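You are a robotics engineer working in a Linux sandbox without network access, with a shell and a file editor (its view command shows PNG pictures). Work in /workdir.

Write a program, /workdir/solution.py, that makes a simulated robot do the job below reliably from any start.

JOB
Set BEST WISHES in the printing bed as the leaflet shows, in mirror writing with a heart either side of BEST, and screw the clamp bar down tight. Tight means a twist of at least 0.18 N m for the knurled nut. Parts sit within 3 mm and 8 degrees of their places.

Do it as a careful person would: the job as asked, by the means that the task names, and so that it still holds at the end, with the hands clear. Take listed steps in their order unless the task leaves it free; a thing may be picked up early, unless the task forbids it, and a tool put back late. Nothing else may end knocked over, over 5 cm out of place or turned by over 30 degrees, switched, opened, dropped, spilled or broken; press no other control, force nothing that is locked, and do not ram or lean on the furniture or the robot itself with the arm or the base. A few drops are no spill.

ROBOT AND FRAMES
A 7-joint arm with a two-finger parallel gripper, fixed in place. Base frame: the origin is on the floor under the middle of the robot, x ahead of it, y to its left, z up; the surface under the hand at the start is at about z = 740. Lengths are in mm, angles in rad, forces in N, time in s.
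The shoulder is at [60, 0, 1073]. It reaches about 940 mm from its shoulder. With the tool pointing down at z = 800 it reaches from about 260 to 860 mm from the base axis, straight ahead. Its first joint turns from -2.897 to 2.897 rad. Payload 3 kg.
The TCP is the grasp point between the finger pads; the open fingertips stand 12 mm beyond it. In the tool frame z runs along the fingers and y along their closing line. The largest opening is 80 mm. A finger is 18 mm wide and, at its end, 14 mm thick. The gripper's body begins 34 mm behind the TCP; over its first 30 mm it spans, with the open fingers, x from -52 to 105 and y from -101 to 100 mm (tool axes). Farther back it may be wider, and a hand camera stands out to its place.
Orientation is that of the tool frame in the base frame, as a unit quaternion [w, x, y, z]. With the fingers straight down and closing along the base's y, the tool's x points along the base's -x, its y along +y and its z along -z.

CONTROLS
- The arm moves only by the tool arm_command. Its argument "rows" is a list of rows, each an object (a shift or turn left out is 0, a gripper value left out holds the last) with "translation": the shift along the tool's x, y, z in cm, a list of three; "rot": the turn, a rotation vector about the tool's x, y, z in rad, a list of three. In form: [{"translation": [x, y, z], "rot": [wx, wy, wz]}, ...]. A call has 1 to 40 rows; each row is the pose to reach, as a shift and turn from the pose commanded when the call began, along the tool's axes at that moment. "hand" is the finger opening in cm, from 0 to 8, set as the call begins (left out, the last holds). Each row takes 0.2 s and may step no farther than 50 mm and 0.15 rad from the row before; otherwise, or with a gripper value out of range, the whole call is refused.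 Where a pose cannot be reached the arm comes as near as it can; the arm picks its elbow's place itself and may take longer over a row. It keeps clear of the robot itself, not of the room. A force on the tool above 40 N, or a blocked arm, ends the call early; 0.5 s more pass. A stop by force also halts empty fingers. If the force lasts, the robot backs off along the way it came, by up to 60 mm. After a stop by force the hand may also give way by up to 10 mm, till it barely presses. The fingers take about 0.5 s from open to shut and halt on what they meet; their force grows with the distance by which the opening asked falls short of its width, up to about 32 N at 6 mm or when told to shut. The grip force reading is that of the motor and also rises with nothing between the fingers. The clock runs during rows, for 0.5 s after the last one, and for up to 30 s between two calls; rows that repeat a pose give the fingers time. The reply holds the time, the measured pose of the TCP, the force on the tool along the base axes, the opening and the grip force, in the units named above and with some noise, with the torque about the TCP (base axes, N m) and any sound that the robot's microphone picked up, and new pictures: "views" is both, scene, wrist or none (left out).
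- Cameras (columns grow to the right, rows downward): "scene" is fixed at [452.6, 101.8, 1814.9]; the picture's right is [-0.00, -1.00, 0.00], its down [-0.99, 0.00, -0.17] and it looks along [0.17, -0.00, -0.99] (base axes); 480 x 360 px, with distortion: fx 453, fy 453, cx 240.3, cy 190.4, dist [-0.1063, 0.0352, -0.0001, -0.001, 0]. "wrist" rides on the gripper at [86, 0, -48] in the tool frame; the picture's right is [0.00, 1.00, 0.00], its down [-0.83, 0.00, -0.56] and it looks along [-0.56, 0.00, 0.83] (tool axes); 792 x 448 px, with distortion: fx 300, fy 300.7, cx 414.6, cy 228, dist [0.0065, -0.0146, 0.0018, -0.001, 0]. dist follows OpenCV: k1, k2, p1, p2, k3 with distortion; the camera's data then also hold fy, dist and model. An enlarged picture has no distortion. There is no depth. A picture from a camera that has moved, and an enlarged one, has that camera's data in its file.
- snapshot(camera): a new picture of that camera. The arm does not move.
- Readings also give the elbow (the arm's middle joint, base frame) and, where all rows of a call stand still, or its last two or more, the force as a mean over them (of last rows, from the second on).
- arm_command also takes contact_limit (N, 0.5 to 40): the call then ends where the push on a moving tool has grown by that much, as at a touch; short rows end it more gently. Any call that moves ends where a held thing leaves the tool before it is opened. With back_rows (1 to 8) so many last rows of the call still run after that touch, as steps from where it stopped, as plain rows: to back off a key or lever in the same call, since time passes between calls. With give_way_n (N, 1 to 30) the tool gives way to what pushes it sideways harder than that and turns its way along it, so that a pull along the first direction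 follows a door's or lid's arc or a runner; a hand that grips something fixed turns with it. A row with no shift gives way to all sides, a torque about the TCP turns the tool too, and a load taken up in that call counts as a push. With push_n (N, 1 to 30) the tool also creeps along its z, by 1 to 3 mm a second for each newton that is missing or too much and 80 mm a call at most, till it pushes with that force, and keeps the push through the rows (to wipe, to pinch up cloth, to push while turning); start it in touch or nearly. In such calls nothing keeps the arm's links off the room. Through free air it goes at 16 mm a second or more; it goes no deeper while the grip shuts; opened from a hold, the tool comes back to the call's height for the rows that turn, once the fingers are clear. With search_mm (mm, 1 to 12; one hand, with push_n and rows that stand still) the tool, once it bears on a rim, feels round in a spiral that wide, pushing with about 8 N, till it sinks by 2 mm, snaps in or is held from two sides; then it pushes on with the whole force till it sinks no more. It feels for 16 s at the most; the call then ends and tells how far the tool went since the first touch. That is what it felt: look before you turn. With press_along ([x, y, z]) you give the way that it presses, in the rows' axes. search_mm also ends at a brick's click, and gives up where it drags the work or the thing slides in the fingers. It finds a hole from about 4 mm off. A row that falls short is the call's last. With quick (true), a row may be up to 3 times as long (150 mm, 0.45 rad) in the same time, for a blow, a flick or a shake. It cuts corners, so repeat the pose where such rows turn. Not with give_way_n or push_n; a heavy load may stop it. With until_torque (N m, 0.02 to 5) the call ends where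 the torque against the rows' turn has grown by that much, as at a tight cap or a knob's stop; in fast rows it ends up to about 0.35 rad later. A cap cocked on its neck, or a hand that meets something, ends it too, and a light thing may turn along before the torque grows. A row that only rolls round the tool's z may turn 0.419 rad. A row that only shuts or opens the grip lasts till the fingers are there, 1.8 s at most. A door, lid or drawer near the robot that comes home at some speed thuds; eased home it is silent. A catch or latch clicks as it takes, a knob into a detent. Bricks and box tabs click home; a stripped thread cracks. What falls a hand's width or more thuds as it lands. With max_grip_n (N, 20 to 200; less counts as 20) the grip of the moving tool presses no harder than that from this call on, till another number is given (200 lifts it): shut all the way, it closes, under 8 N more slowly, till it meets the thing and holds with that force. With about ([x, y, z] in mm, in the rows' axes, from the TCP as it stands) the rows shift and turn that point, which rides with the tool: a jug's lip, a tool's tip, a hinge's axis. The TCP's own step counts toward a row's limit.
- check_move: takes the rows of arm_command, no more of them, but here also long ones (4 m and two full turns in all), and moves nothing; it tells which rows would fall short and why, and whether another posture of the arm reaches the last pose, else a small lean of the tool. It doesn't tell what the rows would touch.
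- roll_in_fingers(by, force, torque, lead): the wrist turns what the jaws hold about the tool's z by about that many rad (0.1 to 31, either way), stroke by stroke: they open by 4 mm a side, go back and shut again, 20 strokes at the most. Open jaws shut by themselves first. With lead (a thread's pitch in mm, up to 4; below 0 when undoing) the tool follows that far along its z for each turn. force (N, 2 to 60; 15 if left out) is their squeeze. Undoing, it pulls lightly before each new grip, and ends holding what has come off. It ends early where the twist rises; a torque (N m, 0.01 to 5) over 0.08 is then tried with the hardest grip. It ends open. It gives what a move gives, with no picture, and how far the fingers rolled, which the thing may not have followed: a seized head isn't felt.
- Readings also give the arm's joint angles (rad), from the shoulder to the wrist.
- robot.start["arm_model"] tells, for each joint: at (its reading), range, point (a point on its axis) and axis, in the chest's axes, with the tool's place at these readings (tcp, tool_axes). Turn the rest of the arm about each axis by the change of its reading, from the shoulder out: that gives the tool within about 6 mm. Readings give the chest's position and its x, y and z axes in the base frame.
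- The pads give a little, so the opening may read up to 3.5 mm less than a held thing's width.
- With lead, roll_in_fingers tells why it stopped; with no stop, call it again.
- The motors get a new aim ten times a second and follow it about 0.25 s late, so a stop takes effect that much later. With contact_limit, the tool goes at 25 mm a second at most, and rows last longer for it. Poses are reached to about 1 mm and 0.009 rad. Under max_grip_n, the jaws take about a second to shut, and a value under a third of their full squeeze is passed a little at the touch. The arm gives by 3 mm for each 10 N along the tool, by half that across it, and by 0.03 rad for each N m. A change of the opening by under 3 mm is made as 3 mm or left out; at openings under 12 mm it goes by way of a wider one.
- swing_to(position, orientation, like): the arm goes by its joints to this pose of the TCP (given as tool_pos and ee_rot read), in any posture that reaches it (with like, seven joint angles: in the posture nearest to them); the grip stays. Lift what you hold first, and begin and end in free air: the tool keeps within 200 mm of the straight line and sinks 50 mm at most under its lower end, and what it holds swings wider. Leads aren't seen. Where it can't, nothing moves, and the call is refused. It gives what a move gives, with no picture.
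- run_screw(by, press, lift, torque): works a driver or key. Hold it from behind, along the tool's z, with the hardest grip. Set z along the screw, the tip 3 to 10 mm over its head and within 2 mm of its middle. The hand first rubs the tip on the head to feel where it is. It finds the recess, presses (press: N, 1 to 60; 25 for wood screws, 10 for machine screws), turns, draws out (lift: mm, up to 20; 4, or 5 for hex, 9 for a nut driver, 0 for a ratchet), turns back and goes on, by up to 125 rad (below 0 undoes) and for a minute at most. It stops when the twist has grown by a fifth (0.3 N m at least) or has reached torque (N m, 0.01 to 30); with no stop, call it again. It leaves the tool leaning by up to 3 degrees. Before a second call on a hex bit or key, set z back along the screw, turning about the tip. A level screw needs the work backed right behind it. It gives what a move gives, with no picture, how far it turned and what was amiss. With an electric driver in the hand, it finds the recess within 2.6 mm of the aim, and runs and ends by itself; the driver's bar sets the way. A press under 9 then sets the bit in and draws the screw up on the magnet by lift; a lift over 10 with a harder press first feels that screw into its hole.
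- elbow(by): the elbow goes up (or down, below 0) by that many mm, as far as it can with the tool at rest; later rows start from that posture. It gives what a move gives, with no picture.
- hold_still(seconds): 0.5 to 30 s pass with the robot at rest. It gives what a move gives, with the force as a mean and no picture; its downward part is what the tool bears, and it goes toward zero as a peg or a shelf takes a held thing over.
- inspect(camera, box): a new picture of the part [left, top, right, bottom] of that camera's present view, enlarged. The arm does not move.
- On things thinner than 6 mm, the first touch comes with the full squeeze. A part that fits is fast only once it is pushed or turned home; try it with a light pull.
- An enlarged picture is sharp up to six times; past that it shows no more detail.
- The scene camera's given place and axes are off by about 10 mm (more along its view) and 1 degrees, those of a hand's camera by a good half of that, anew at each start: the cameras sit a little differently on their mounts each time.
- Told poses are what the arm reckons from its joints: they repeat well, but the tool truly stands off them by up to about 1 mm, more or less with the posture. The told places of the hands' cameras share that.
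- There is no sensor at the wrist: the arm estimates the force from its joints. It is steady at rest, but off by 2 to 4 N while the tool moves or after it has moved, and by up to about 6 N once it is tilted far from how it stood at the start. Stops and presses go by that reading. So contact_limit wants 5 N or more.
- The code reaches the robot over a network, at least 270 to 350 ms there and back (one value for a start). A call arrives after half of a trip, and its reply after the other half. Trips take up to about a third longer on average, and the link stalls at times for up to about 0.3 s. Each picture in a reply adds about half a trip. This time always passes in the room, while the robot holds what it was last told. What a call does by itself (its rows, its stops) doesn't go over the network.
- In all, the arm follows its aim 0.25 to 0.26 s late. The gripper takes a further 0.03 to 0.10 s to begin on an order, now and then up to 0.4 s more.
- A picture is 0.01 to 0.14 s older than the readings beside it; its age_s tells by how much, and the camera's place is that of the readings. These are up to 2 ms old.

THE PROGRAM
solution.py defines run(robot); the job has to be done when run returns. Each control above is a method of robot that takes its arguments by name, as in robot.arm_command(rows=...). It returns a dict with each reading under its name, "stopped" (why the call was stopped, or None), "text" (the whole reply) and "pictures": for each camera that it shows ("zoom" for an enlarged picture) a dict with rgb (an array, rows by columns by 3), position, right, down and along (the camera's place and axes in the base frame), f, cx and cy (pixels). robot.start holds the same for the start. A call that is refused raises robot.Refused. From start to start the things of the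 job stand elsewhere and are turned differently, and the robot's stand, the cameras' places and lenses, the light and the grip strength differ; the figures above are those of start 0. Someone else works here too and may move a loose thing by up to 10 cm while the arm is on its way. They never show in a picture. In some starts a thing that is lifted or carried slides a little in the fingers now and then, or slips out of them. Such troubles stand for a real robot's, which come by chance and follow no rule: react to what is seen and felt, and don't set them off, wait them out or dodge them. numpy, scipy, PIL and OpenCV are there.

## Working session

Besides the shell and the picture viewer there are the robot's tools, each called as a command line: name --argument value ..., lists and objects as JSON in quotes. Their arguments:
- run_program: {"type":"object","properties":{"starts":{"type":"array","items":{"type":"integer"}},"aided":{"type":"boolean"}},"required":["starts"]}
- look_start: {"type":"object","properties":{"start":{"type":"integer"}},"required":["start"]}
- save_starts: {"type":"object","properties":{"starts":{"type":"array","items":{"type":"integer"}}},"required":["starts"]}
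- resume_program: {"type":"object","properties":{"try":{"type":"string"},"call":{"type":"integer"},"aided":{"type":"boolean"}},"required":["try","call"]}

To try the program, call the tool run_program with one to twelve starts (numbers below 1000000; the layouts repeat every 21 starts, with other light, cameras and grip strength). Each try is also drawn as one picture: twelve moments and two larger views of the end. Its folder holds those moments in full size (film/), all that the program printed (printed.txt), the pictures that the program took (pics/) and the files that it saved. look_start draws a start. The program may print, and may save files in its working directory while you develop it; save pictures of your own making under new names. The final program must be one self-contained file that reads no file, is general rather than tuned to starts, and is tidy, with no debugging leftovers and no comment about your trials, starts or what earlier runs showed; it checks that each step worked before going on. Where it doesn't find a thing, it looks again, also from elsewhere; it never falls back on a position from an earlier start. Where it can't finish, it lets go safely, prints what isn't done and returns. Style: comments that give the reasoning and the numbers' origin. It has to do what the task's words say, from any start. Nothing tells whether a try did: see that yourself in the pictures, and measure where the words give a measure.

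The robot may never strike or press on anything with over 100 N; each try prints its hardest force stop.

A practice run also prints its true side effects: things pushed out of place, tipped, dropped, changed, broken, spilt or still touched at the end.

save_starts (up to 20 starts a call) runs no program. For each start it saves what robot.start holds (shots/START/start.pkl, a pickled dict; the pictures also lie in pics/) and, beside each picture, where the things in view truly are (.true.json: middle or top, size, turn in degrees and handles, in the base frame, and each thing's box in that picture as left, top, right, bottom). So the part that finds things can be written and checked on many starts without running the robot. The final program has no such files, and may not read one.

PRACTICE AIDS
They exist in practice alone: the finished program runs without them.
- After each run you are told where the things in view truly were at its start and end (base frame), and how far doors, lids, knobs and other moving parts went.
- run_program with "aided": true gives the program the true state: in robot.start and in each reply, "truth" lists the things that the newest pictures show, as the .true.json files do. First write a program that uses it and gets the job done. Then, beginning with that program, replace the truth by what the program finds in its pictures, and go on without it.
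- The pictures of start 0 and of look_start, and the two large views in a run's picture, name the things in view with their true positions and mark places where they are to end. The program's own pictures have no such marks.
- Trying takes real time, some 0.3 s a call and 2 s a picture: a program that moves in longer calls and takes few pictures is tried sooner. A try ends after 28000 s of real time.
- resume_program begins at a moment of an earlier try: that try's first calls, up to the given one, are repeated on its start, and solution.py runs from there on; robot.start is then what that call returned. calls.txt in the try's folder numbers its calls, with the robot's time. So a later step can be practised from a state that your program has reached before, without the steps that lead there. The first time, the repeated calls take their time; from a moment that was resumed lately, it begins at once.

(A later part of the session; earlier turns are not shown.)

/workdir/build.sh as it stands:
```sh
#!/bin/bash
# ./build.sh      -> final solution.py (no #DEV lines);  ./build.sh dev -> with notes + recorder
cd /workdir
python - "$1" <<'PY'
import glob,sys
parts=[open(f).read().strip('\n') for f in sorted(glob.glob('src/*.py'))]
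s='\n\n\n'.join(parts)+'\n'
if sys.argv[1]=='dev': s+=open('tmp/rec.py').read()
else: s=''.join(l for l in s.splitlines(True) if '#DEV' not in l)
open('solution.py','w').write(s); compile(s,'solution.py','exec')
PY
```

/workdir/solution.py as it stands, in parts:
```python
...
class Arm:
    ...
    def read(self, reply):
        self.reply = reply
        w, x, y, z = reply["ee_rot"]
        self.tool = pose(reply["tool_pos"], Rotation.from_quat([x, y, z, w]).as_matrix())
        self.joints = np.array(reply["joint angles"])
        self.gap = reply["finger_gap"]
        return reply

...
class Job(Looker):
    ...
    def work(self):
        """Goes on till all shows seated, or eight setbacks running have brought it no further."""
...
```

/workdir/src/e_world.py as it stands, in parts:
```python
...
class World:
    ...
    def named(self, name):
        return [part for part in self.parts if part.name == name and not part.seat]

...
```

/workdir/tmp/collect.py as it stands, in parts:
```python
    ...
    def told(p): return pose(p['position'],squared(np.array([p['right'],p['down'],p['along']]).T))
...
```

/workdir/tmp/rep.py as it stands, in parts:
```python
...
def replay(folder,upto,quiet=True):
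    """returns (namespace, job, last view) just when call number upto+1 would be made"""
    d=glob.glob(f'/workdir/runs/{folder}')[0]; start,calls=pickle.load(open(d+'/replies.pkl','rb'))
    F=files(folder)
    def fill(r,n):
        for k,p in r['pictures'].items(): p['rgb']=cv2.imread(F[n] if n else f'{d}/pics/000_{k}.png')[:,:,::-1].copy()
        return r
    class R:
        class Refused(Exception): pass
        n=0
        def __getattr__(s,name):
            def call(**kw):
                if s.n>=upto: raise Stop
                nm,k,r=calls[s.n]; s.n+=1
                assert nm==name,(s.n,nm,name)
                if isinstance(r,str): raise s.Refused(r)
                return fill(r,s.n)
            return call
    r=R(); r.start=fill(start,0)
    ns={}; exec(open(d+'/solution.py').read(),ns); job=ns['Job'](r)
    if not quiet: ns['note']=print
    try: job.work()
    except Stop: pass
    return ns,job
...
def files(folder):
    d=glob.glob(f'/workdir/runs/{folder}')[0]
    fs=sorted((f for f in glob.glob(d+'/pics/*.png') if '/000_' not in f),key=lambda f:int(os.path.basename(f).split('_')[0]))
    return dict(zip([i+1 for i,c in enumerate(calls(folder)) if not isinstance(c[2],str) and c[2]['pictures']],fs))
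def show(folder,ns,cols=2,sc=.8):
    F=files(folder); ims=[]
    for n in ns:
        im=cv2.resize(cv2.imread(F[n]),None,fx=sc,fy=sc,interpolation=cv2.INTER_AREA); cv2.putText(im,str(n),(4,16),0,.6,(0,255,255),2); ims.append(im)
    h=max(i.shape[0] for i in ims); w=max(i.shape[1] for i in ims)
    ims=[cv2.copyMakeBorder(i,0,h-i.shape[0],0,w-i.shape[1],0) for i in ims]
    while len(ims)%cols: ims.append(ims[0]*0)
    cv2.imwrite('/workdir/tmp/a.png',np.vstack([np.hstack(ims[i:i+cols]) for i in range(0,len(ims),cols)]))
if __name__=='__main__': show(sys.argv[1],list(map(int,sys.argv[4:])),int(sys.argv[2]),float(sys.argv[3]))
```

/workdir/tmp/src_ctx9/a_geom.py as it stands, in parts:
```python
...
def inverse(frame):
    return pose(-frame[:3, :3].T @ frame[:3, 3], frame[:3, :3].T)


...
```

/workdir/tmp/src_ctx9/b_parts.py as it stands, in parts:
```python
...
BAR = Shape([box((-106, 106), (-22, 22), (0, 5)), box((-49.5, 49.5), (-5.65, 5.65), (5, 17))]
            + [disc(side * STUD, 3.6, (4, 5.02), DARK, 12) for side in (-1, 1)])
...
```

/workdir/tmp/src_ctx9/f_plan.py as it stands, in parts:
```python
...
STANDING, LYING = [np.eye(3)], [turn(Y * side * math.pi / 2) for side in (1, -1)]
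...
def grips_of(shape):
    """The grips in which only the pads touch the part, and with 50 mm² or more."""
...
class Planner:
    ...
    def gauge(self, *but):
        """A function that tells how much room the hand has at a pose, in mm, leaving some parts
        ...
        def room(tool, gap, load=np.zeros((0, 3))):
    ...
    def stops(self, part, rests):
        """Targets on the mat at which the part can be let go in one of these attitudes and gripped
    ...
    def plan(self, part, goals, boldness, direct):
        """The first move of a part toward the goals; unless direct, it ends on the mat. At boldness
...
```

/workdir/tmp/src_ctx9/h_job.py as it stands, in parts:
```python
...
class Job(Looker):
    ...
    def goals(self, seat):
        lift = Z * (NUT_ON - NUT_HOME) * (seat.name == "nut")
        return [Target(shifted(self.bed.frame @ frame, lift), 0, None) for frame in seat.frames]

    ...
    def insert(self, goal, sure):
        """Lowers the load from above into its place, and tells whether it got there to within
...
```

run_program --starts '[2604,2605,2606,2610]' --aided true

```text
start 2604: the program ran to its end; ended at 955 s after 413 calls; force stops 0; side effects: none; picture: runs/038_start2604/film.png
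truly, at the start (base frame, mm): printing bed middle [776.0, 98.0, 763.0], turned -88.0 degrees; heart block middle [806.0, -89.0, 764.0], turned 126.0 degrees; letter b block middle [659.0, 373.0, 764.0], turned -144.0 degrees; letter e block middle [662.0, 219.0, 764.0], turned -52.0 degrees; letter s block middle [587.0, 131.0, 764.0], turned -144.0 degrees; letter t block middle [848.0, -248.0, 764.0], turned 21.0 degrees; heart block middle [786.0, 263.0, 764.0], turned 145.0 degrees; letter w block middle [647.0, 125.0, 764.0], turned 59.0 degrees; letter i block middle [855.0, 354.0, 764.0], turned 42.0 degrees; letter s block middle [817.0, -42.0, 764.0], turned -81.0 degrees; letter h block middle [763.0, -269.0, 764.0], turned -110.0 degrees; letter e block middle [724.0, 291.0, 764.0], turned 150.0 degrees; letter s block middle [607.0, 55.0, 764.0], turned -70.0 degrees; clamp bar middle [503.0, 280.0, 754.0], turned -70.0 degrees; knurled nut middle [745.0, 468.0, 755.0], turned 46.0 degrees; knurled nut middle [825.0, -140.0, 755.0], turned 35.0 degrees
truly, at the end (base frame, mm): printing bed middle [776.0, 98.0, 763.0], turned -88.0 degrees; heart block middle [798.0, 187.0, 764.0], turned 5.0 degrees; letter b block middle [809.0, 69.0, 772.0], turned -88.0 degrees; letter e block middle [808.0, 89.0, 772.0], turned -88.0 degrees; letter s block middle [808.0, 108.0, 772.0], turned -88.0 degrees; letter t block middle [807.0, 128.0, 772.0], turned -88.0 degrees; heart block middle [810.0, 50.0, 772.0], turned -88.0 degrees; letter w block middle [647.0, 125.0, 764.0], turned 59.0 degrees; letter i block middle [855.0, 354.0, 764.0], turned 42.0 degrees; letter s block middle [817.0, -42.0, 764.0], turned -81.0 degrees; letter h block middle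 [763.0, -269.0, 764.0], turned -110.0 degrees; letter e block middle [724.0, 291.0, 764.0], turned 150.0 degrees; letter s block middle [607.0, 55.0, 764.0], turned -70.0 degrees; clamp bar middle [503.0, 280.0, 754.0], turned -70.0 degrees; knurled nut middle [745.0, 468.0, 755.0], turned 46.0 degrees; knurled nut middle [825.0, -140.0, 755.0], turned 35.0 degrees
Setback: test drop of heart
Traceback (most recent call last):
  File "solution.py", line 2358, in run
    _run(Rec())
    ~~~~^^^^^^^
  File "solution.py", line 2319, in run
    job.work()
    ~~~~~~~~^^
  File "solution.py", line 1870, in work
    self.advance(self.open_steps()[0])
    ~~~~~~~~~~~~^^^^^^^^^^^^^^^^^^^^^^
  File "solution.py", line 1972, in advance
    return self.take_stock(0)
           ~~~~~~~~~~~~~~~^^^
  File "solution.py", line 2381, in take_stock
    raise SystemError("stuck")
SystemError: stuck

cpu 141 calls 413

start 2605: the program ran to its end; ended at 1498 s after 648 calls; force stops 0; side effects: none; picture: runs/038_start2605/film.png
truly, at the start (base frame, mm): printing bed middle [701.0, 47.0, 763.0], turned -89.0 degrees; heart block middle [690.0, -131.0, 764.0], turned -121.0 degrees; letter b block middle [644.0, 310.0, 764.0], turned -90.0 degrees; letter e block middle [725.0, 282.0, 764.0], turned 70.0 degrees; letter s block middle [511.0, -166.0, 764.0], turned 72.0 degrees; letter t block middle [765.0, -252.0, 764.0], turned -171.0 degrees; heart block middle [666.0, 236.0, 764.0], turned -171.0 degrees; letter w block middle [568.0, -232.0, 764.0], turned 136.0 degrees; letter i block middle [625.0, 416.0, 764.0], turned 159.0 degrees; letter s block middle [744.0, -106.0, 764.0], turned 23.0 degrees; letter h block middle [664.0, -202.0,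 764.0], turned 24.0 degrees; letter e block middle [784.0, 187.0, 764.0], turned -164.0 degrees; letter s block middle [585.0, 126.0, 764.0], turned -47.0 degrees; clamp bar middle [498.0, 209.0, 756.0], turned 85.0 degrees; knurled nut middle [676.0, 405.0, 755.0], turned -148.0 degrees; knurled nut middle [809.0, -190.0, 755.0], turned -63.0 degrees
truly, at the end (base frame, mm): printing bed middle [699.0, 47.0, 763.0], turned -89.0 degrees; heart block middle [731.0, 96.0, 772.0], turned -89.0 degrees; letter b block middle [733.0, 18.0, 772.0], turned -88.0 degrees; letter e block middle [732.0, 38.0, 772.0], turned -89.0 degrees; letter s block middle [731.0, 58.0, 772.0], turned -89.0 degrees; letter t block middle [731.0, 77.0, 772.0], turned -89.0 degrees; heart block middle [733.0, -1.0, 772.0], turned -89.0 degrees; letter w block middle [667.0, -3.0, 772.0], turned -89.0 degrees; letter i block middle [668.0, 17.0, 772.0], turned 91.0 degrees; letter s block middle [665.0, 95.0, 772.0], turned -89.0 degrees; letter h block middle [667.0, 56.0, 772.0], turned 91.0 degrees; letter e block middle [666.0, 76.0, 772.0], turned -87.0 degrees; letter s block middle [667.0, 36.0, 772.0], turned -89.0 degrees; clamp bar middle [703.0, 81.0, 780.0], turned 83.0 degrees; knurled nut middle [677.0, 405.0, 755.0], turned -148.0 degrees; knurled nut middle [809.0, -190.0, 755.0], turned -63.0 degrees
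Setback: test drop of heart
Setback: the H isn't where it was
Setback: test drop of bar
Setback: the bar on the bed can't be gripped
Setback: the bar on the bed can't be gripped
Setback: the bar on the bed can't be gripped
Setback: the bar on the bed can't be gripped
Setback: no I can be found
Setback: no I can be found
Traceback (most recent call last):
  File "solution.py", line 2358, in run
    _run(Rec())
    ~~~~^^^^^^^
  File "solution.py", line 2319, in run
    job.work()
    ~~~~~~~~^^
  File "solution.py", line 1866, in work
    self.take_stock((0, 0.5, -0.5)[setbacks % 3])
    ~~~~~~~~~~~~~~~^^^^^^^^^^^^^^^^^^^^^^^^^^^^^^
  File "solution.py", line 2381, in take_stock
    raise SystemError("stuck")
SystemError: stuck

cpu 265 calls 648

start 2606: the program ran to its end; ended at 2744 s after 1203 calls; force stops 0; side effects: none; picture: runs/038_start2606/film.png
truly, at the start (base frame, mm): printing bed middle [715.0, 100.0, 763.0], turned -90.0 degrees; heart block middle [622.0, -38.0, 764.0], turned -25.0 degrees; letter b block middle [760.0, 388.0, 764.0], turned 75.0 degrees; letter e block middle [749.0, 235.0, 764.0], turned 109.0 degrees; letter s block middle [603.0, 51.0, 764.0], turned -106.0 degrees; letter t block middle [622.0, -284.0, 764.0], turned -117.0 degrees; heart block middle [610.0, 262.0, 764.0], turned -41.0 degrees; letter w block middle [570.0, -192.0, 764.0], turned -68.0 degrees; letter i block middle [669.0, 397.0, 764.0], turned 144.0 degrees; letter s block middle [796.0, -52.0, 764.0], turned 139.0 degrees; letter h block middle [681.0, -292.0, 764.0], turned 140.0 degrees; letter e block middle [733.0, 308.0, 764.0], turned -6.0 degrees; letter s block middle [590.0, 331.0, 764.0], turned 22.0 degrees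; clamp bar middle [486.0, 53.0, 756.0], turned 50.0 degrees; knurled nut middle [770.0, 450.0, 755.0], turned -108.0 degrees; knurled nut middle [616.0, -217.0, 755.0], turned 24.0 degrees
truly, at the end (base frame, mm): printing bed middle [715.0, 100.0, 763.0], turned -90.0 degrees; heart block middle [748.0, 51.0, 772.0], turned -89.0 degrees; letter b block middle [747.0, 71.0, 772.0], turned -90.0 degrees; letter e block middle [682.0, 130.0, 772.0], turned -88.0 degrees; letter s block middle [748.0, 110.0, 772.0], turned -90.0 degrees; letter t block middle [747.0, 129.0, 772.0], turned -90.0 degrees; heart block middle [748.0, 149.0, 772.0], turned -90.0 degrees; letter w block middle [682.0, 51.0, 772.0], turned -91.0 degrees; letter i block middle [682.0, 71.0, 772.0], turned 89.0 degrees; letter s block middle [682.0, 149.0, 772.0], turned -89.0 degrees; letter h block middle [682.0, 110.0, 772.0], turned -89.0 degrees; letter e block middle [748.0, 90.0, 772.0], turned -90.0 degrees; letter s block middle [682.0, 90.0, 772.0], turned -90.0 degrees; clamp bar middle [714.0, 125.0, 782.0], turned 92.0 degrees; knurled nut middle [770.0, 450.0, 755.0], turned -108.0 degrees; knurled nut middle [616.0, -217.0, 755.0], turned 24.0 degrees
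Setback: test drop of T
Setback: test drop of heart
Setback: the heart isn't where it was
Setback: test drop of I
Setback: test drop of S
Setback: the S has left the fingers
Setback: test drop of H
Setback: no H can be found
Setback: test drop of bar
Setback: the bar on the bed can't be gripped
Setback: the bar on the bed can't be gripped
Setback: the bar on the bed can't be gripped
Setback: the bar on the bed can't be gripped
Setback: the bar on the bed can't be gripped
Setback: the bar on the bed can't be gripped
Traceback (most recent call last):
  File "solution.py", line 2358, in run
    _run(Rec())
    ~~~~^^^^^^^
  File "solution.py", line 2319, in run
    job.work()
    ~~~~~~~~^^
  File "solution.py", line 1866, in work
    self.take_stock((0, 0.5, -0.5)[setbacks % 3])
    ~~~~~~~~~~~~~~~^^^^^^^^^^^^^^^^^^^^^^^^^^^^^^
  File "solution.py", line 2381, in take_stock
    raise SystemError("stuck")
SystemError: stuck

cpu 329 calls 1203

start 2610: the program ran to its end; ended at 2462 s after 1015 calls; force stops 0; side effects: none; picture: runs/038_start2610/film.png
truly, at the start (base frame, mm): printing bed middle [715.0, 150.0, 763.0], turned -90.0 degrees; heart block middle [692.0, -66.0, 764.0], turned 93.0 degrees; letter b block middle [630.0, 475.0, 764.0], turned -110.0 degrees; letter e block middle [632.0, 199.0, 764.0], turned -39.0 degrees; letter s block middle [578.0, 192.0, 764.0], turned -114.0 degrees; letter t block middle [840.0, -87.0, 756.0], turned -179.0 degrees; heart block middle [741.0, 309.0, 764.0], turned -8.0 degrees; letter w block middle [432.0, 178.0, 756.0], turned -49.0 degrees; letter i block middle [798.0, 452.0, 764.0], turned -113.0 degrees; letter s block middle [763.0, -56.0, 764.0], turned -165.0 degrees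; letter h block middle [754.0, -166.0, 764.0], turned -50.0 degrees; letter e block middle [797.0, 194.0, 764.0], turned 137.0 degrees; letter s block middle [541.0, 293.0, 764.0], turned -16.0 degrees; clamp bar middle [515.0, 79.0, 756.0], turned 27.0 degrees; knurled nut middle [625.0, 533.0, 755.0], turned 0.0 degrees; knurled nut middle [711.0, -182.0, 755.0], turned -177.0 degrees
truly, at the end (base frame, mm): printing bed middle [714.0, 150.0, 763.0], turned -90.0 degrees; heart block middle [747.0, 101.0, 772.0], turned -89.0 degrees; letter b block middle [747.0, 121.0, 772.0], turned -89.0 degrees; letter e block middle [747.0, 140.0, 772.0], turned -90.0 degrees; letter s block middle [682.0, 140.0, 772.0], turned -90.0 degrees; letter t block middle [746.0, 179.0, 772.0], turned -90.0 degrees; heart block middle [746.0, 199.0, 772.0], turned -90.0 degrees; letter w block middle [679.0, 101.0, 775.0], turned -90.0 degrees; letter i block middle [681.0, 120.0, 772.0], turned 90.0 degrees; letter s block middle [682.0, 199.0, 772.0], turned -90.0 degrees; letter h block middle [682.0, 159.0, 772.0], turned 90.0 degrees; letter e block middle [682.0, 179.0, 772.0], turned -90.0 degrees; letter s block middle [747.0, 160.0, 772.0], turned -89.0 degrees; clamp bar middle [713.0, 174.0, 783.0], turned 82.0 degrees; knurled nut middle [625.0, 533.0, 755.0], turned 0.0 degrees; knurled nut middle [711.0, -182.0, 755.0], turned -177.0 degrees
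Setback: test drop of heart
Setback: test drop of T
Setback: test drop of S
Setback: test drop of I
Setback: the block on the bed can't be gripped
Setback: test drop of bar
Setback: no W or I can be found
Setback: the bar on the bed can't be gripped
Setback: no W or I can be found
Setback: no W or I can be found
Setback: the bar on the bed can't be gripped
Setback: no W or I can be found
Traceback (most recent call last):
  File "solution.py", line 2358, in run
    _run(Rec())
    ~~~~^^^^^^^
  File "solution.py", line 2319, in run
    job.work()
    ~~~~~~~~^^
  File "solution.py", line 1866, in work
    self.take_stock((0, 0.5, -0.5)[setbacks % 3])
    ~~~~~~~~~~~~~~~^^^^^^^^^^^^^^^^^^^^^^^^^^^^^^
  File "solution.py", line 2381, in take_stock
    raise SystemError("stuck")
SystemError: stuck

cpu 985 calls 1015
```

```bash
cd /workdir && ./build.sh && sed -n '/DROP/,$p' runs/038_start2604/log.txt | cut -c1-200 | head -70
```

```text
DROP heart 5 [-50.   33.7   8. ]
## call 131 Setback: test drop of heart
   bed 0.75 [-0.5  0.9 -0.1] -0.0 deg 
   stud 0.20 [779.7   8.5 771.2]
   stud 0.17 [773.  187.2 777.5]
bar 0.68 [503.5 280.  754.2] [0.  0.1 1. ]
   lying [803.4 179.9 760. ] ['0.53', '0.53', '0.53', '0.46x']
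    -> None [798.4 186.3 764.1] [-1. -0.  0.]
found bed(777,98) bar(503,280) S(610,56) W(649,126) H(764,-268) R(684,-92) O(759,-151) S(818,-41) nut(827,-139) E(724,292) N(813,352) nut(746,469) I(857,353) None(798,186) strangers []
move None [798.4 186.3 764.1] wNone/39 [-13.3  -0.1  17.1] lean 7>7 stop t=369
   hover heart 0.70 [-0.6 -0.4 -0.2] 2.1 deg [0.2 1.7 0. ]
   bed 0.75 [-0.3 -0.  -0. ] -0.0 deg 
   stud 0.19 [779.6   8.7 771.6]
   stud 0.17 [773.1 187.4 774.2]
   elbow -0.72 -> -0.72 0 None
bar 0.69 [503.8 280.2 754.6] [0.  0.1 1. ]
   lying [803.4 180.2 760. ] ['0.53', '0.52', '0.52', '0.39x']
    -> None [798.3 186.2 764.6] [1. 0. 0.]
found bed(777,98) bar(504,280) R(686,-93) S(607,56) W(647,125) N(813,350) nut(746,468) E(724,291) I(855,354) S(817,-42) O(758,-152) nut(826,-140) H(763,-270) None(798,186) strangers []
move None [798.3 186.2 764.6] wNone/39 [13.3  0.1 17.1] lean 7>7 stop t=482
   hover heart 0.69 [-0.2 -0.  -0.4] 1.8 deg [0.2 1.7 0. ]
   bed 0.75 [ 0.2 -0.1  0. ] -0.0 deg 
   stud 0.20 [779.6   8.6 771.3]
   stud 0.19 [773.  187.  773.8]
   elbow -0.64 -> -0.64 0 None
bar 0.69 [503.8 280.1 754.3] [0.  0.1 1. ]
   lying [803.3 180.  760. ] ['0.53', '0.53', '0.52', '0.49x']
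    -> None [798.2 186.3 764.3] [1. 0. 0.]
found bed(776,98) bar(504,280) R(686,-93) S(607,56) W(647,125) N(813,350) I(858,353) nut(746,467) E(723,291) S(817,-42) O(758,-152) nut(826,-140) H(763,-270) None(798,186) strangers []
move None [798.2 186.3 764.3] wNone/39 [13.3  0.1 17.1] lean 7>7 stop t=595
   hover heart 0.70 [-0.2 -0.  -0.1] 1.9 deg [0.2 1.7 0. ]
   bed 0.75 [-0.1  0.4  0. ] 0.0 deg 
   stud 0.19 [780.1   8.7 771.7]
   stud 0.20 [773.1 187.  772.1]
   elbow -0.72 -> -0.72 0 None
bar 0.70 [503.7 280.1 754.5] [0.  0.1 1. ]
   lying [803.6 180.2 760. ] ['0.52', '0.52', '0.52', '0.45x']
    -> None [798.2 186.  764.6] [1. 0. 0.]
found bed(777,98) bar(504,280) R(686,-93) S(607,56) W(647,125) N(813,350) I(858,353) nut(746,468) E(724,291) S(817,-42) O(758,-152) nut(826,-140) H(763,-269) None(798,186) strangers []
move None [798.2 186.  764.6] wNone/39 [13.3  0.1 17.1] lean 7>7 stop t=707
   hover heart 0.69 [-0.1  0.2 -0.6] 2.1 deg [0.3 1.7 0. ]
   bed 0.76 [ 0.3 -0.  -0. ] -0.0 deg 
   stud 0.19 [780.    8.3 771.9]
   stud 0.25 [772.9 186.7 771.2]
   elbow -0.64 -> -0.64 0 None
bar 0.67 [503.8 280.1 754.4] [0.  0.1 1. ]
   lying [803.7 179.8 760. ] ['0.54x', '0.54', '0.54', '0.54']
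    -> None [798.3 186.4 764.4] [1. 0. 0.]
found bed(777,97) bar(504,280) R(686,-93) S(607,56) W(647,125) N(813,350) I(858,353) nut(746,467) E(724,291) S(817,-43) O(758,-152) nut(826,-140) H(763,-269) None(798,186) strangers []
move None [798.3 186.4 764.4] wNone/39 [13.3  0.1 17.1] lean 7>7 stop t=821
   hover heart 0.71 [-0.3 -0.3 -0.4] 2.2 deg [0.2 1.6 0. ]
   bed 0.76 [-0.3 -0.1  0. ] 0.0 deg 
   stud 0.20 [779.9   8.7 771.2]
   stud 0.18 [773.2 187.4 774.7]
   elbow -0.70 -> -0.70 0 None
bar 0.69 [503.7 280.1 754.4] [0.  0.1 1. ]
   lying [803.5 180.2 760. ] ['0.53', '0.52', '0.52', '0.48x']
    -> None [798.2 186.1 764.3] [1. 0. 0.]
found bed(777,98) bar(504,280) R(686,-93) S(607,56) W(647,125) N(813,350) I(858,353) nut(746,468) E(723,291) S(817,-42) O(758,-152) nut(826,-140) H(763,-269) None(798,186) strangers []
move None [798.2 186.1 764.3] wNone/39 [13.3  0.1 17.1] lean 7>7 stop t=934
   hover heart 0.69 [-0.3 -0.1  0. ] 1.8 deg [0.3 1.7 0. ]
## call 413 Traceback (most recent call last):
  File "solution.py", line 2358, in run
    _run(Rec())
    ~~~~^^^^^^^
  File "solution.py", line 2319, in run
    job.work()
    ~~~~~~~~^^
  File "solution.py", line 1870, in work
    self.advance(self.open_steps()[0])
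```

```bash
cd /workdir && for s in 2605 2606; do echo == $s; sed -n '/DROP bar/,$p' runs/038_start$s/log.txt | cut -c1-180 | head -32; done
```

```text
== 2605
DROP bar 12 [ -2.  -39.4   0. ]
## call 344 Setback: test drop of bar
   bed 0.41 [ 0.1 -0.1 -0.1] -0.0 deg 
   home None -0.35 [-0.5  0.1 -0. ] [13.5 15.5  0. ] NOT HOME
   home I -0.19 [-0.4 -0.1 -0. ] [10.9 14.5  0. ] NOT HOME
   home I -0.29 [-0.1  0.1 -0. ] [11.4 17.5  0. ] NOT HOME
   home None -0.30 [ 0.2 -0.2  0. ] [12.2 13.4  8.1] NOT HOME
   home None 0.02 [-0.1 -0.4  0. ] [12.4 14.   6.2] NOT HOME
   home None -0.14 [ 0.1  0.1 -0. ] [11.5 12.9  0. ] NOT HOME
   bed 0.41 [ 0.   0.1 -0. ] 0.1 deg 
   home None -0.38 [ 0.5 -0.7 -0. ] [14.8 17.7  7.8] NOT HOME
   home None 0.18 [ 0.3 -0.1 -0. ] [12.8 15.2  0. ] NOT HOME
   home None -0.20 [ 0.2 -0.4 -0. ] [12.3 15.6  0. ] NOT HOME
   home None -0.22 [0.1 0.  0. ] [12.2 12.6  3.5] NOT HOME
   home None -0.20 [-0.  -0.4  0. ] [12.6 13.1  0. ] NOT HOME
   home I -0.21 [ 0.1 -0.3 -0. ] [11.3 15.8  0. ] NOT HOME
   stud 0.14 [702.5 -44.3 775.2]
   stud 0.09 [698.  135.8 782.8]
bar 0.69 [667.6  46.2 796.3] [ 0. -0.  1.]
   lying [732.2 120.4 784. ] ['0.68x', '0.34x', '0.32x', '0.32x']
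   lying [692.  -35.4 760. ] ['0.41x', '0.32x', '0.23x', '0.18']
   lying [711.4 -11.1 760. ] ['0.76x', '0.68x', '0.57x', '0.47x']
   lying [667.6  35.5 771. ] ['0.46', '0.39', '0.38', '0.35']
    -> None [649.9  30.8 779.7] [ 0.2 -0.  -1. ]
found bed(700,46) bar(668,46) R(636,-131) O(706,-193) nut(810,-191) N(785,305) nut(678,404) None(650,31) strangers []
rake bar [667.6  46.2 796.3] [ 32.3 -13.4   0. ]
   stop stopped in row 7: the force on the tool changed by as much as was asked; th [0.9, -0.4, 0.4]
## call 393 Setback: the bar on the bed can't be gripped
   bed 0.46 [-0.1  0.1  0. ] -0.1 deg 
   home None 0.19 [ 0.4 -0.2  0. ] [11.1 11.3  9.7] NOT HOME
   home None 0.22 [ 0.1 -0.4  0. ] [ 9.7 11.5  0. ] NOT HOME
   bed 0.47 [ 0.2 -0.4  0. ] 0.0 deg 
== 2606
DROP bar 12 [-28.4 -13.   -0. ]
## call 922 Setback: test drop of bar
   bed 0.48 [ 0.8 -0.3 -0.1] -0.0 deg 
   home T 0.19 [ 0.4 -0.4  0. ] [11.2 18.  11. ] NOT HOME
   home None -0.07 [ 0.5  0.1 -0. ] [16.5 20.4 11.6] NOT HOME
   bed 0.43 [-0.3  0.2  0. ] 0.0 deg 
   stud 0.18 [716.    9.8 774.9]
   stud 0.09 [714.5 189.7 778.2]
   elbow -0.67 -> -0.67 7 None
bar 0.61 [712.6 140.6 782.4] [-0.1  0.   1. ]
found bed(715,100) bar(713,141) nut(617,-215) O(706,-149) R(635,-90) N(777,351) nut(770,451) strangers []
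rake bar [712.6 140.6 782.4] [ -0. -35.   0.]
   stop stopped in row 7: the force on the tool changed by as much as was asked; th [-0.5, -1.3, -0.5]
## call 963 Setback: the bar on the bed can't be gripped
   bed 0.47 [ 0.1 -0.4 -0. ] -0.1 deg 
   home T 0.19 [ 0.6 -0.1 -0.1] [10.8 17.4 11.5] NOT HOME
   home None -0.17 [ 0.6 -0.  -0.1] [19.4 22.2 11.3] NOT HOME
   bed 0.42 [0.1 0.2 0. ] 0.1 deg 
   home heart 0.28 [ 0.6  0.2 -0. ] [ 4.2 14.7 13.2] NOT HOME
   stud 0.15 [715.1  10.2 783. ]
   stud 0.09 [713.6 189.4 773.6]
   elbow -0.78 -> -0.78 4 None
bar 0.58 [713.2 138.3 781.6] [-0.1  0.   1. ]
   lying [712.8  94.3 760. ] ['0.56x', '0.46x', '0.30', '0.26x']
   lying [705.4  18.8 760. ] ['0.38x', '0.37x', '0.34x', '0.32x']
   lying [677.2  34.5 776. ] ['0.65x', '0.43x', '0.40x', '0.32x']
   lying [747.  149.5 771. ] ['0.62', '0.28x', '0.27x', '0.27x']
    -> heart [747.3 149.  770.5] [0. 0. 1.]
found bed(715,100) bar(713,138) O(704,-149) R(633,-89) nut(615,-216) nut(769,452) N(776,350) heart(747,149) strangers []
rake bar [713.2 138.3 781.6] [ -0. -35.   0.]
   stop stopped in row 7: the force on the tool changed by as much as was asked; th [-0.9, 0.2, 1.2]
## call 1014 Setback: the bar on the bed can't be gripped
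```

```bash
cd /workdir && sed -n '/DROP I/,$p' runs/038_start2610/log.txt | grep -v "stud\|elbow\|  bed 0" | cut -c1-170 | head -110
```

```text
DROP I 11 [ 22.9 -40.    8. ]
## call 514 Setback: test drop of I
bar 0.75 [515.2  79.3 756.1] [-0. -0.  1.]
   lying [712.1 144.6 760. ] ['0.57', '0.57', '0.38', '0.30x']
    -> None [708.1 149.2 769.9] [ 0.8  0.6 -0. ]
found bed(714,151) bar(515,79) R(635,-38) nut(712,-181) O(706,-100) nut(624,535) N(776,400) None(708,149) strangers []
rake None [708.1 149.2 769.9] [ 0. 35.  0.]
   stop stopped in row 6: the force on the tool changed by as much as was asked; th [0.2, -0.7, -1.2]
## call 563 Setback: the block on the bed can't be gripped
bar 0.76 [514.9  79.3 756.8] [ 0. -0.  1.]
   lying [712.5 136.7 760. ] ['0.59', '0.58', '0.58', '0.58']
    -> I [709.8 147.3 769.7] [ 0.9  0.5 -0.1]
found bed(714,151) bar(515,79) R(636,-38) O(705,-98) nut(711,-181) nut(624,535) N(775,400) I(710,147) strangers []
move I [709.8 147.3 769.7] w32/41 [10.1  2.7 16. ] lean 16>15 stop t=1391
   hover I 0.70 [ 0.4  0.5 -0. ] 0.7 deg [3.7 5.1 0. ]
   clasp 30.6 [ 0.2 -0.2  0.5]
   load 0.74 [-0.4  0.2 -0.6] 0.3 | 0.75 [-0.7  0.2 -0.5] 0.2 | 30.6 
bar 0.77 [515.1  79.5 756.5] [-0. -0.  1.]
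  examine [562.3 204.1 763. ] 2 []
   lying [550.3 220.1 763. ] ['0.62', '0.62', '0.62', '0.62']
    -> I [561.5 218.6 756.1] [-1. -0.  0.]
found bed(714,150) bar(515,79) R(636,-39) nut(625,534) N(775,400) O(705,-100) nut(711,-181) I(561,219) strangers []
move I [561.5 218.6 756.1] w18/27 [-9.7  0.  25.5] lean 22>51 stop t=1519
   hover I 0.72 [-0.4  0.9 -0.1] 0.5 deg [0.8 4.4 0. ]
   clasp 17.3 [-0.4  0.2  0.1]
   load 0.73 [0.5 0.3 1.1] 4.2 | 0.75 [0.9 0.4 1. ] 4.7 | 17.3 
move I [561.5 218.9 763. ] w18/27 [ 0.   0.  28.5] lean 0>0 seat t=1554
   hover I 0.71 [-0.5  7.1  0. ] 1.6 deg [0.5 3.2 0. ]
   clasp 17.3 [ 0.1 -0.6  0.8]
   load 0.70 [ 0.   0.4 -1. ] 0.4 | 0.71 [ 0.4  0.4 -1.4] 0.1 | 17.3 
   stop stopped in row 7: the force on the tool changed by as much as was asked; th [-0.5, 0.7, -0.8]
   lowered miss [ 0.  -0.2  0. ] short 7.2 [-0.5, 0.7, -0.8]
   feel [681.3, 120.8, 785.4] [0.7, -0.4, -0.2] stopped in row 3: it sank and bears again, or is held from t
   home I 0.79 [ 0.1 -0.9  0.4] [1.1 6.8 0. ] 
move bar [515.1  79.5 756.5] w11.3/16 [ 0.   0.  18.8] lean 1>0 seat t=1588
   hover bar 0.71 [0.  0.  0.1] 1.0 deg [0 0 0]
   clasp 11.6 [-0.   0.2  0.3]
DROP bar 12 [-25.5  -9.8   0. ]
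## call 700 Setback: test drop of bar
   home None -0.28 [-0.   0.1  0. ] [17.5 21.2  8.2] NOT HOME
   home None 0.28 [-0.3 -0.6 -0. ] [11.7 12.5 13.7] NOT HOME
   home None -0.41 [-0.5  0.2  0. ] [17.4 19.6  1.2] NOT HOME
   home heart -0.01 [-0.7 -0.3 -0. ] [12.2 16.8 19.3] NOT HOME
bar 0.43 [717.3 173.1 782.9] [-0.  -0.7  0.8]
bar 0.41 [716.  173.5 787.8] [-0.1 -0.6  0.8]
bar 0.47 [713.8 173.9 785.8] [-0.  -0.8  0.6]
  examine [722. 287. 763.] 0 []
   lying [684.7  72.8 788. ] ['0.27x', '0.23', '0.22x', '0.21x']
   lying [719.4 263.5 788.2] ['0.31x', '0.22', '0.21', '0.18']
   lying [712.4 124.6 776. ] ['0.35', '0.29x', '0.28x', '0.23']
   lying [681.9 101.2 771. ] ['0.28', '0.27', '0.24', '0.24']
   lying [681.7 120.8 771. ] ['0.32x', '0.32', '0.29x', '0.24x']
found bed(714,150) R(635,-38) nut(711,-181) O(706,-100) nut(624,535) N(776,399) strangers []
## call 751 Setback: no W or I can be found
   home None -0.29 [-0.1  0.   0. ] [17.9 21.3  7.9] NOT HOME
   home None 0.21 [ 0.4 -0.2 -0.1] [12.4 13.4 15.3] NOT HOME
   home None -0.45 [-0.5  0.2  0. ] [17.9 20.6  1.4] NOT HOME
   home None -0.02 [-0.7 -0.8  0. ] [13.  14.5 22.3] NOT HOME
bar 0.32 [728.2 155.8 766. ] [0.  0.1 1. ]
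bar 0.44 [713.5 170.2 786.5] [-0.  -0.8  0.7]
bar 0.67 [712.6 174.2 784.2] [-0.  -0.8  0.6]
   lying [668.4  92.6 788. ] ['0.32x', '0.30x', '0.28', '0.28x']
   lying [648.3 116.3 756.1] ['0.36x', '0.32', '0.30', '0.26x']
   lying [696.6  65.  760. ] ['0.66x', '0.54x', '0.49x', '0.45x']
   lying [681.7 101.2 771. ] ['0.36', '0.28', '0.27', '0.26']
   lying [681.6 120.8 771. ] ['0.41x', '0.30', '0.30x', '0.28x']
found bed(714,150) bar(713,174) R(636,-38) O(705,-98) nut(711,-181) N(775,402) nut(624,535) strangers []
rake bar [712.6 174.2 784.2] [13.4 32.3  0. ]
## call 805 Setback: the bar on the bed can't be gripped
   home None -0.28 [-0.   0.1  0. ] [17.6 21.4  8.2] NOT HOME
   home None 0.25 [ 0.3 -0.3 -0. ] [11.3 12.3 14. ] NOT HOME
   home None -0.39 [-0.6  0.5  0. ] [17.5 20.9  2.4] NOT HOME
   home None -0.01 [-0.6 -0.5 -0. ] [12.7 14.2 20.9] NOT HOME
bar 0.33 [729.9 155.7 763.3] [0.  0.1 1. ]
bar 0.41 [715.1 173.3 788.4] [-0.  -0.7  0.7]
bar 0.40 [714.7 173.1 787.8] [-0.  -0.7  0.7]
  examine [724.9 279.6 763. ] 0 []
   lying [684.8  72.5 788. ] ['0.25x', '0.25', '0.24', '0.23x']
   lying [719.5 263.2 788.2] ['0.32x', '0.29x', '0.23', '0.22']
   lying [708.4 124.3 780. ] ['0.25', '0.24', '0.24', '0.21']
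   lying [681.9 100.8 771. ] ['0.26', '0.25', '0.25', '0.24']
   lying [681.8 120.5 771. ] ['0.34x', '0.34x', '0.30x', '0.26x']
found bed(714,150) R(636,-39) nut(625,534) N(775,400) O(705,-100) nut(711,-181) strangers []
## call 857 Setback: no W or I can be found
   home None -0.25 [-0.3 -0.7  0. ] [17.4 20.9  6.7] NOT HOME
   home None 0.24 [ 0.4 -0.3 -0. ] [11.6 12.2 14. ] NOT HOME
   home None -0.42 [-0.6  0.5  0. ] [17.9 20.5  1.7] NOT HOME
   home None -0.04 [-0.7 -0.8  0. ] [13.4 14.8 22.3] NOT HOME
bar 0.44 [717.9 171.8 781.8] [ 0.  -0.6  0.8]
bar 0.42 [716.2 173.3 788. ] [-0.1 -0.6  0.8]
bar 0.47 [714.  173.7 786.2] [-0.  -0.8  0.7]
  examine [721.8 287.  763. ] 0 []
   lying [684.9  72.8 788. ] ['0.28x', '0.22', '0.22x', '0.21x']
   lying [719.5 263.5 788.1] ['0.32x', '0.24', '0.23', '0.18']
   lying [708.5 124.5 780. ] ['0.33x', '0.25', '0.23x', '0.22x']
   lying [682.  101.1 771. ] ['0.26', '0.25', '0.25', '0.23']
   lying [681.9 120.7 771. ] ['0.28x', '0.26x', '0.25', '0.24x']
found bed(714,150) R(635,-38) nut(712,-180) O(706,-99) nut(624,535) N(776,399) strangers []
## call 908 Setback: no W or I can be found
   home None -0.30 [0.1 0.2 0. ] [17.9 21.3  8.1] NOT HOME
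   home None 0.25 [ 0.3 -0.5 -0. ] [12.  12.3 14. ] NOT HOME
   home None -0.39 [-0.5  0.7  0. ] [16.7 20.   2.4] NOT HOME
   home None -0.01 [-0.7 -0.6 -0. ] [12.5 14.8 21.8] NOT HOME
bar 0.31 [731.1 161.6 760.1] [0.1 0.1 1. ]
bar 0.42 [713.8 169.5 787. ] [-0.  -0.7  0.7]
bar 0.68 [712.5 174.2 784. ] [-0.  -0.8  0.6]
   lying [668.6  96.7 788. ] ['0.49x', '0.29x', '0.27', '0.27x']
   lying [644.5 116.4 756.1] ['0.39x', '0.38x', '0.38x', '0.37']
   lying [688.8  73.  760. ] ['0.78x', '0.49x', '0.38', '0.34x']
   lying [682.  101.3 771. ] ['0.32', '0.26', '0.26', '0.23']
```

```bash
cd /workdir/tmp && cat > snap.py <<'EOF'
# snap.py FOLDER CALL... : pickles the world at these calls (replay) to tmp/snap/FOLDER_CALL.pkl
from rep import *
def snaps(folder,ups):
    d=f'/workdir/runs/{folder}'; src=open(d+'/solution.py').read()
    start,calls=pickle.load(open(d+'/replies.pkl','rb')); F=files(folder); os.makedirs('snap',exist_ok=True)
    def fill(r,n):
        r=dict(r); r['pictures']={k:dict(p,rgb=cv2.imread(F[n] if n else f'{d}/pics/000_{k}.png')[:,:,::-1].copy()) for k,p in r['pictures'].items()}
        return r
    class R:
        class Refused(Exception): pass
        n=0
        def __getattr__(s,name):
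            def call(**kw):
                if s.n in ups:
                    w=job.world; seats=[x for st in job.steps for x in st]
                    P=lambda ps:[(p.name,p.frame,seats.index(p.seat) if p.seat else None) for p in ps]
                    pickle.dump(dict(start=r.start,mat=w.mat,parts=P(w.parts),amiss=P(job.amiss),cloth=w.cloth,strangers=w.strangers,mount=job.mount.shift),open(f'snap/{folder}_{s.n}.pkl','wb'))
                if s.n>=max(ups): raise Stop
                nm,k,x=calls[s.n]; s.n+=1; assert nm==name
                return fill(x,s.n)
            return call
    r=R(); r.start=fill(start,0)
    ns={}; exec(src,ns); job=ns['Job'](r)
    try: job.work()
    except Stop: pass
def load(name,G):
    s=pickle.load(open(f'/workdir/tmp/snap/{name}.pkl','rb'))
    class R: start=s['start']; Refused=KeyError
    job=G['Job'](R); w=job.world; seats=[x for st in job.steps for x in st]
    def P(l):
        out=[]
        for n,f,i in l:
            p=G['Part'](n,f); p.seat=None if i is None else seats[i]; out.append(p)
        return out
    w.mat,w.parts,w.cloth,w.strangers=s['mat'],P(s['parts']),s['cloth'],s['strangers']; job.amiss=P(s['amiss']); job.bed=w.parts[0]; job.mount.shift=s['mount']
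    job.planner=G['Planner'](job.arm.chain,w,job.told@job.mount.shift)
    return job
if __name__=='__main__': snaps(sys.argv[1],list(map(int,sys.argv[2:])))
EOF
(python snap.py 038_start2605 387 > /dev/null &) ; time python snap.py 038_start2606 957 | tail -1; ls snap
```

```text
Setback: test drop of bar
038_start2605_387.pkl
038_start2606_957.pkl
real	4m27.513s
user	5m4.410s
sys	0m3.470s
```

```bash
cd /workdir/tmp && cat > b1.py <<'EOF'
from dev import *
import snap
for name in ('038_start2605_387','038_start2606_957'):
    job=snap.load(name,globals()); w,pl=job.world,job.planner
    print(name,[(p.name,bool(p.seat)) for p in w.parts],len(job.amiss))
    bar=w.named('bar')[0]; G=grips_of(BAR); room=pl.gauge(bar)
    print(len(G),(inverse(job.bed.frame)@bar.frame).round(2))
    print('rooms',np.round([room(bar.frame@g.hold,g.opening) for g in G],1))
    st=pl.stops(bar,STANDING); print('stops',len(st))
    seat=job.steps[2][0]
    print('goal rooms',np.round([room(t.frame@g.hold,g.opening) for g in G for t in job.goals(seat)],1))
    for b in range(4):
        t=time.time(); m=pl.plan(bar,job.goals(seat),b,False); print(b,m and (m[0].hold[:3,3],m[1].frame[:3,3]),time.time()-t)
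EOF
python b1.py; python - <<'EOF'
import sys; sys.path.insert(0,'/workdir/tmp')
from rep import *
ims=[]
for f,n in (('038_start2605',386),('038_start2606',956),('038_start2610',795),('038_start2610',798)):
    F=files(f); k=max(i for i in F if i<=n); im=cv2.resize(cv2.imread(F[k]),(600,340)); cv2.putText(im,f'{f} {k}',(4,16),0,.6,(0,255,255),2); ims.append(im)
cv2.imwrite('/workdir/tmp/a.png',np.vstack([np.hstack(ims[:2]),np.hstack(ims[2:])]))
EOF
```

```text
038_start2605_387 [('bed', False), ('S', True), ('B', True), ('heart', True), ('E', True), ('T', True), ('heart', True), ('bar', False), ('R', False), ('O', False), ('nut', False), ('N', False), ('nut', False), (None, False)] 6
2 [[  0.93   0.38  -0.    -0.82]
 [ -0.38   0.93   0.   -32.42]
 [  0.    -0.     1.    39.81]
 [  0.     0.     0.     1.  ]]
rooms [-0.8 -0.8]
stops 12
goal rooms [1.2 1.2 1.2 1.2]
0 None 0.03562021255493164
1 None 0.03662109375
2 None 0.03601694107055664
3 None 0.1728508472442627
038_start2606_957 [('bed', False), ('S', True), ('heart', True), ('E', True), ('B', True), ('T', True), ('W', True), ('heart', True), ('I', True), ('S', True), ('E', True), ('S', True), ('H', True), ('bar', False), ('nut', False), ('O', False), ('R', False), ('N', False), ('nut', False)] 0
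2 [[  1.    -0.03   0.09 -40.93]
 [  0.03   1.    -0.01  -1.97]
 [ -0.09   0.01   1.    25.99]
 [  0.     0.     0.     1.  ]]
rooms [-1. -1.]
stops 16
goal rooms [1.2 1.2 1.2 1.2]
0 None 0.04360389709472656
1 None 0.04336833953857422
2 None 0.04273796081542969
3 None 0.12275195121765137
```

View /workdir/tmp/a.png

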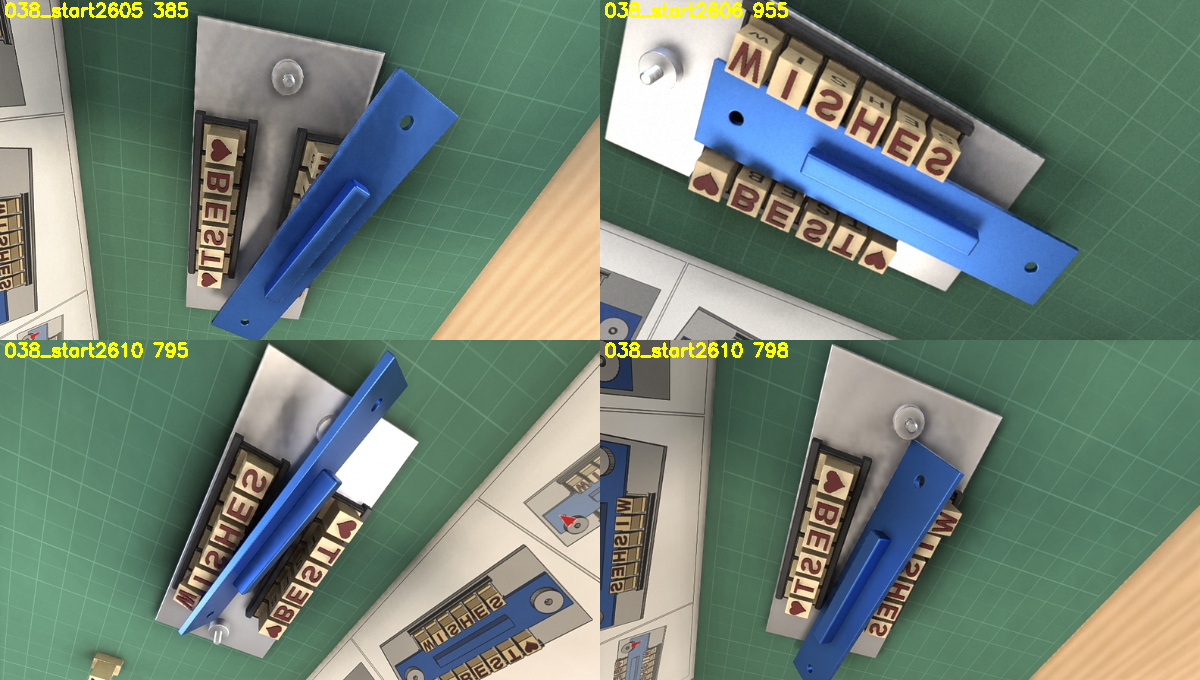

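```bash
cd /workdir && grep -B5 -A6 "H isn't where" runs/038_start2605/log.txt | grep -v "stud\|elbow\|  bed 0" | cut -c1-200; echo; grep -B7 -A12 "heart isn't where\|no H can" runs/038_start2606/log.txt | grep -v "stud\|elbow\|  bed 0" | cut -c1-200
```

```text
   lowered miss [-0.3 -0.   0. ] short 0.5 [1.0, 0.5, 0.1]
   home S 0.72 [ 0.4 -0.   0.6] [ 2.1 10.4  0.9] 
move H [ 664.9 -202.8  763. ] w18/27 [ 0.   0.  28.5] lean 0>0 seat t=508
   hover I -0.08 [0.8 1.4 0. ] 7.2 deg [6.6 8.9 0. ]
## call 248 Setback: the H isn't where it was
bar 0.64 [498.7 209.1 756.7] [ 0. -0.  1.]
found bed(701,47) bar(499,209) H(575,-245) R(636,-131) O(706,-193) S(745,-108) nut(810,-191) N(785,306) nut(678,404) E(785,186) strangers []

    -> heart [822.5  34.8 761.8] [-0.7  0.7 -0.1]
found bed(715,100) bar(486,53) S(591,332) W(569,-192) nut(615,-217) R(635,-90) O(706,-150) E(749,236) I(668,398) N(776,351) nut(770,451) S(796,-52) H(681,-292) heart(823,35) strangers []
move heart [822.5  34.8 761.8] wNone/47 [-7.9  1.8 16.1] lean 4>4 stop t=649
   hover None 0.64 [ 0.3 -0.3 -0.1] 0.9 deg [0.4 1.  0.8]
   clasp 37.2 [ 0.6 -0.3  0.2]
move heart [581.1 -11.1 762. ] w32/41 [-9.7  4.  16. ] lean 22>22 stop t=688
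   hover None 0.27 [-1.6  4.5  0.4] 4.2 deg [2.5 2.6 0. ]
## call 312 Setback: the heart isn't where it was
bar 0.66 [485.5  52.9 756.1] [-0.1  0.1  1. ]
  examine [572.5 -18.4 763. ] 1 []
   lying [580.5 -22.4 759. ] ['0.64', '0.64', '0.64', '0.64']
    -> heart [587.6 -12.9 755.8] [-1. -0. -0.]
found bed(715,100) bar(485,53) S(590,333) W(570,-190) O(704,-149) R(634,-89) H(682,-292) nut(615,-217) E(750,236) I(668,398) nut(769,452) N(776,350) S(796,-52) heart(588,-13) strangers []
move heart [587.6 -12.9 755.8] w18/27 [-12.1   0.   28.5] lean 30>44 stop t=784
   hover heart 0.72 [-0.3 -0.5  0.2] 0.1 deg [ 0.6  9.7 12.7]
--
   clasp 17.3 [-0.5 -0.2 -0.1]
   load 0.52 [ 0.7 -0.   1. ] -1.2 | 0.60 [-0.2 -0.1  1.8] -2.3 | 17.0 SLID
   stop stopped in row 9: the force on the tool changed by as much as was asked; th [0.0, 0.4, 0.6]
   lowered miss [ 0.5 -0.4  0. ] short 0.8 [0.0, 0.4, 0.6]
   home S 0.68 [-0.1  0.3  0.2] [1.  7.  1.1] 
## call 790 Setback: no H can be found
bar 0.66 [485.3  52.8 755.7] [-0.1  0.1  1. ]
   lying [712.8 102.  771.9] ['0.47', '0.26x', '0.24', '0.22']
    -> H [720.2 105.4 772.2] [-0.1  1.   0.3]
found bed(715,100) bar(485,53) nut(618,-216) R(633,-89) O(706,-149) N(776,351) nut(770,452) H(720,105) strangers []
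move H [720.2 105.4 772.2] w16/25 [ 0.   8.8 15.6] lean 4>52 stop t=1888
   hover H 0.68 [-0.1  0.3  0.4] 0.3 deg [3.  5.1 0. ]
   clasp 15.6 [ 0.3  0.5 -0.1]
   load 0.60 [-0.1  0.  -0.2] 0.1 | 0.61 [-0.2  0.  -0.2] 0.1 | 15.6 
```

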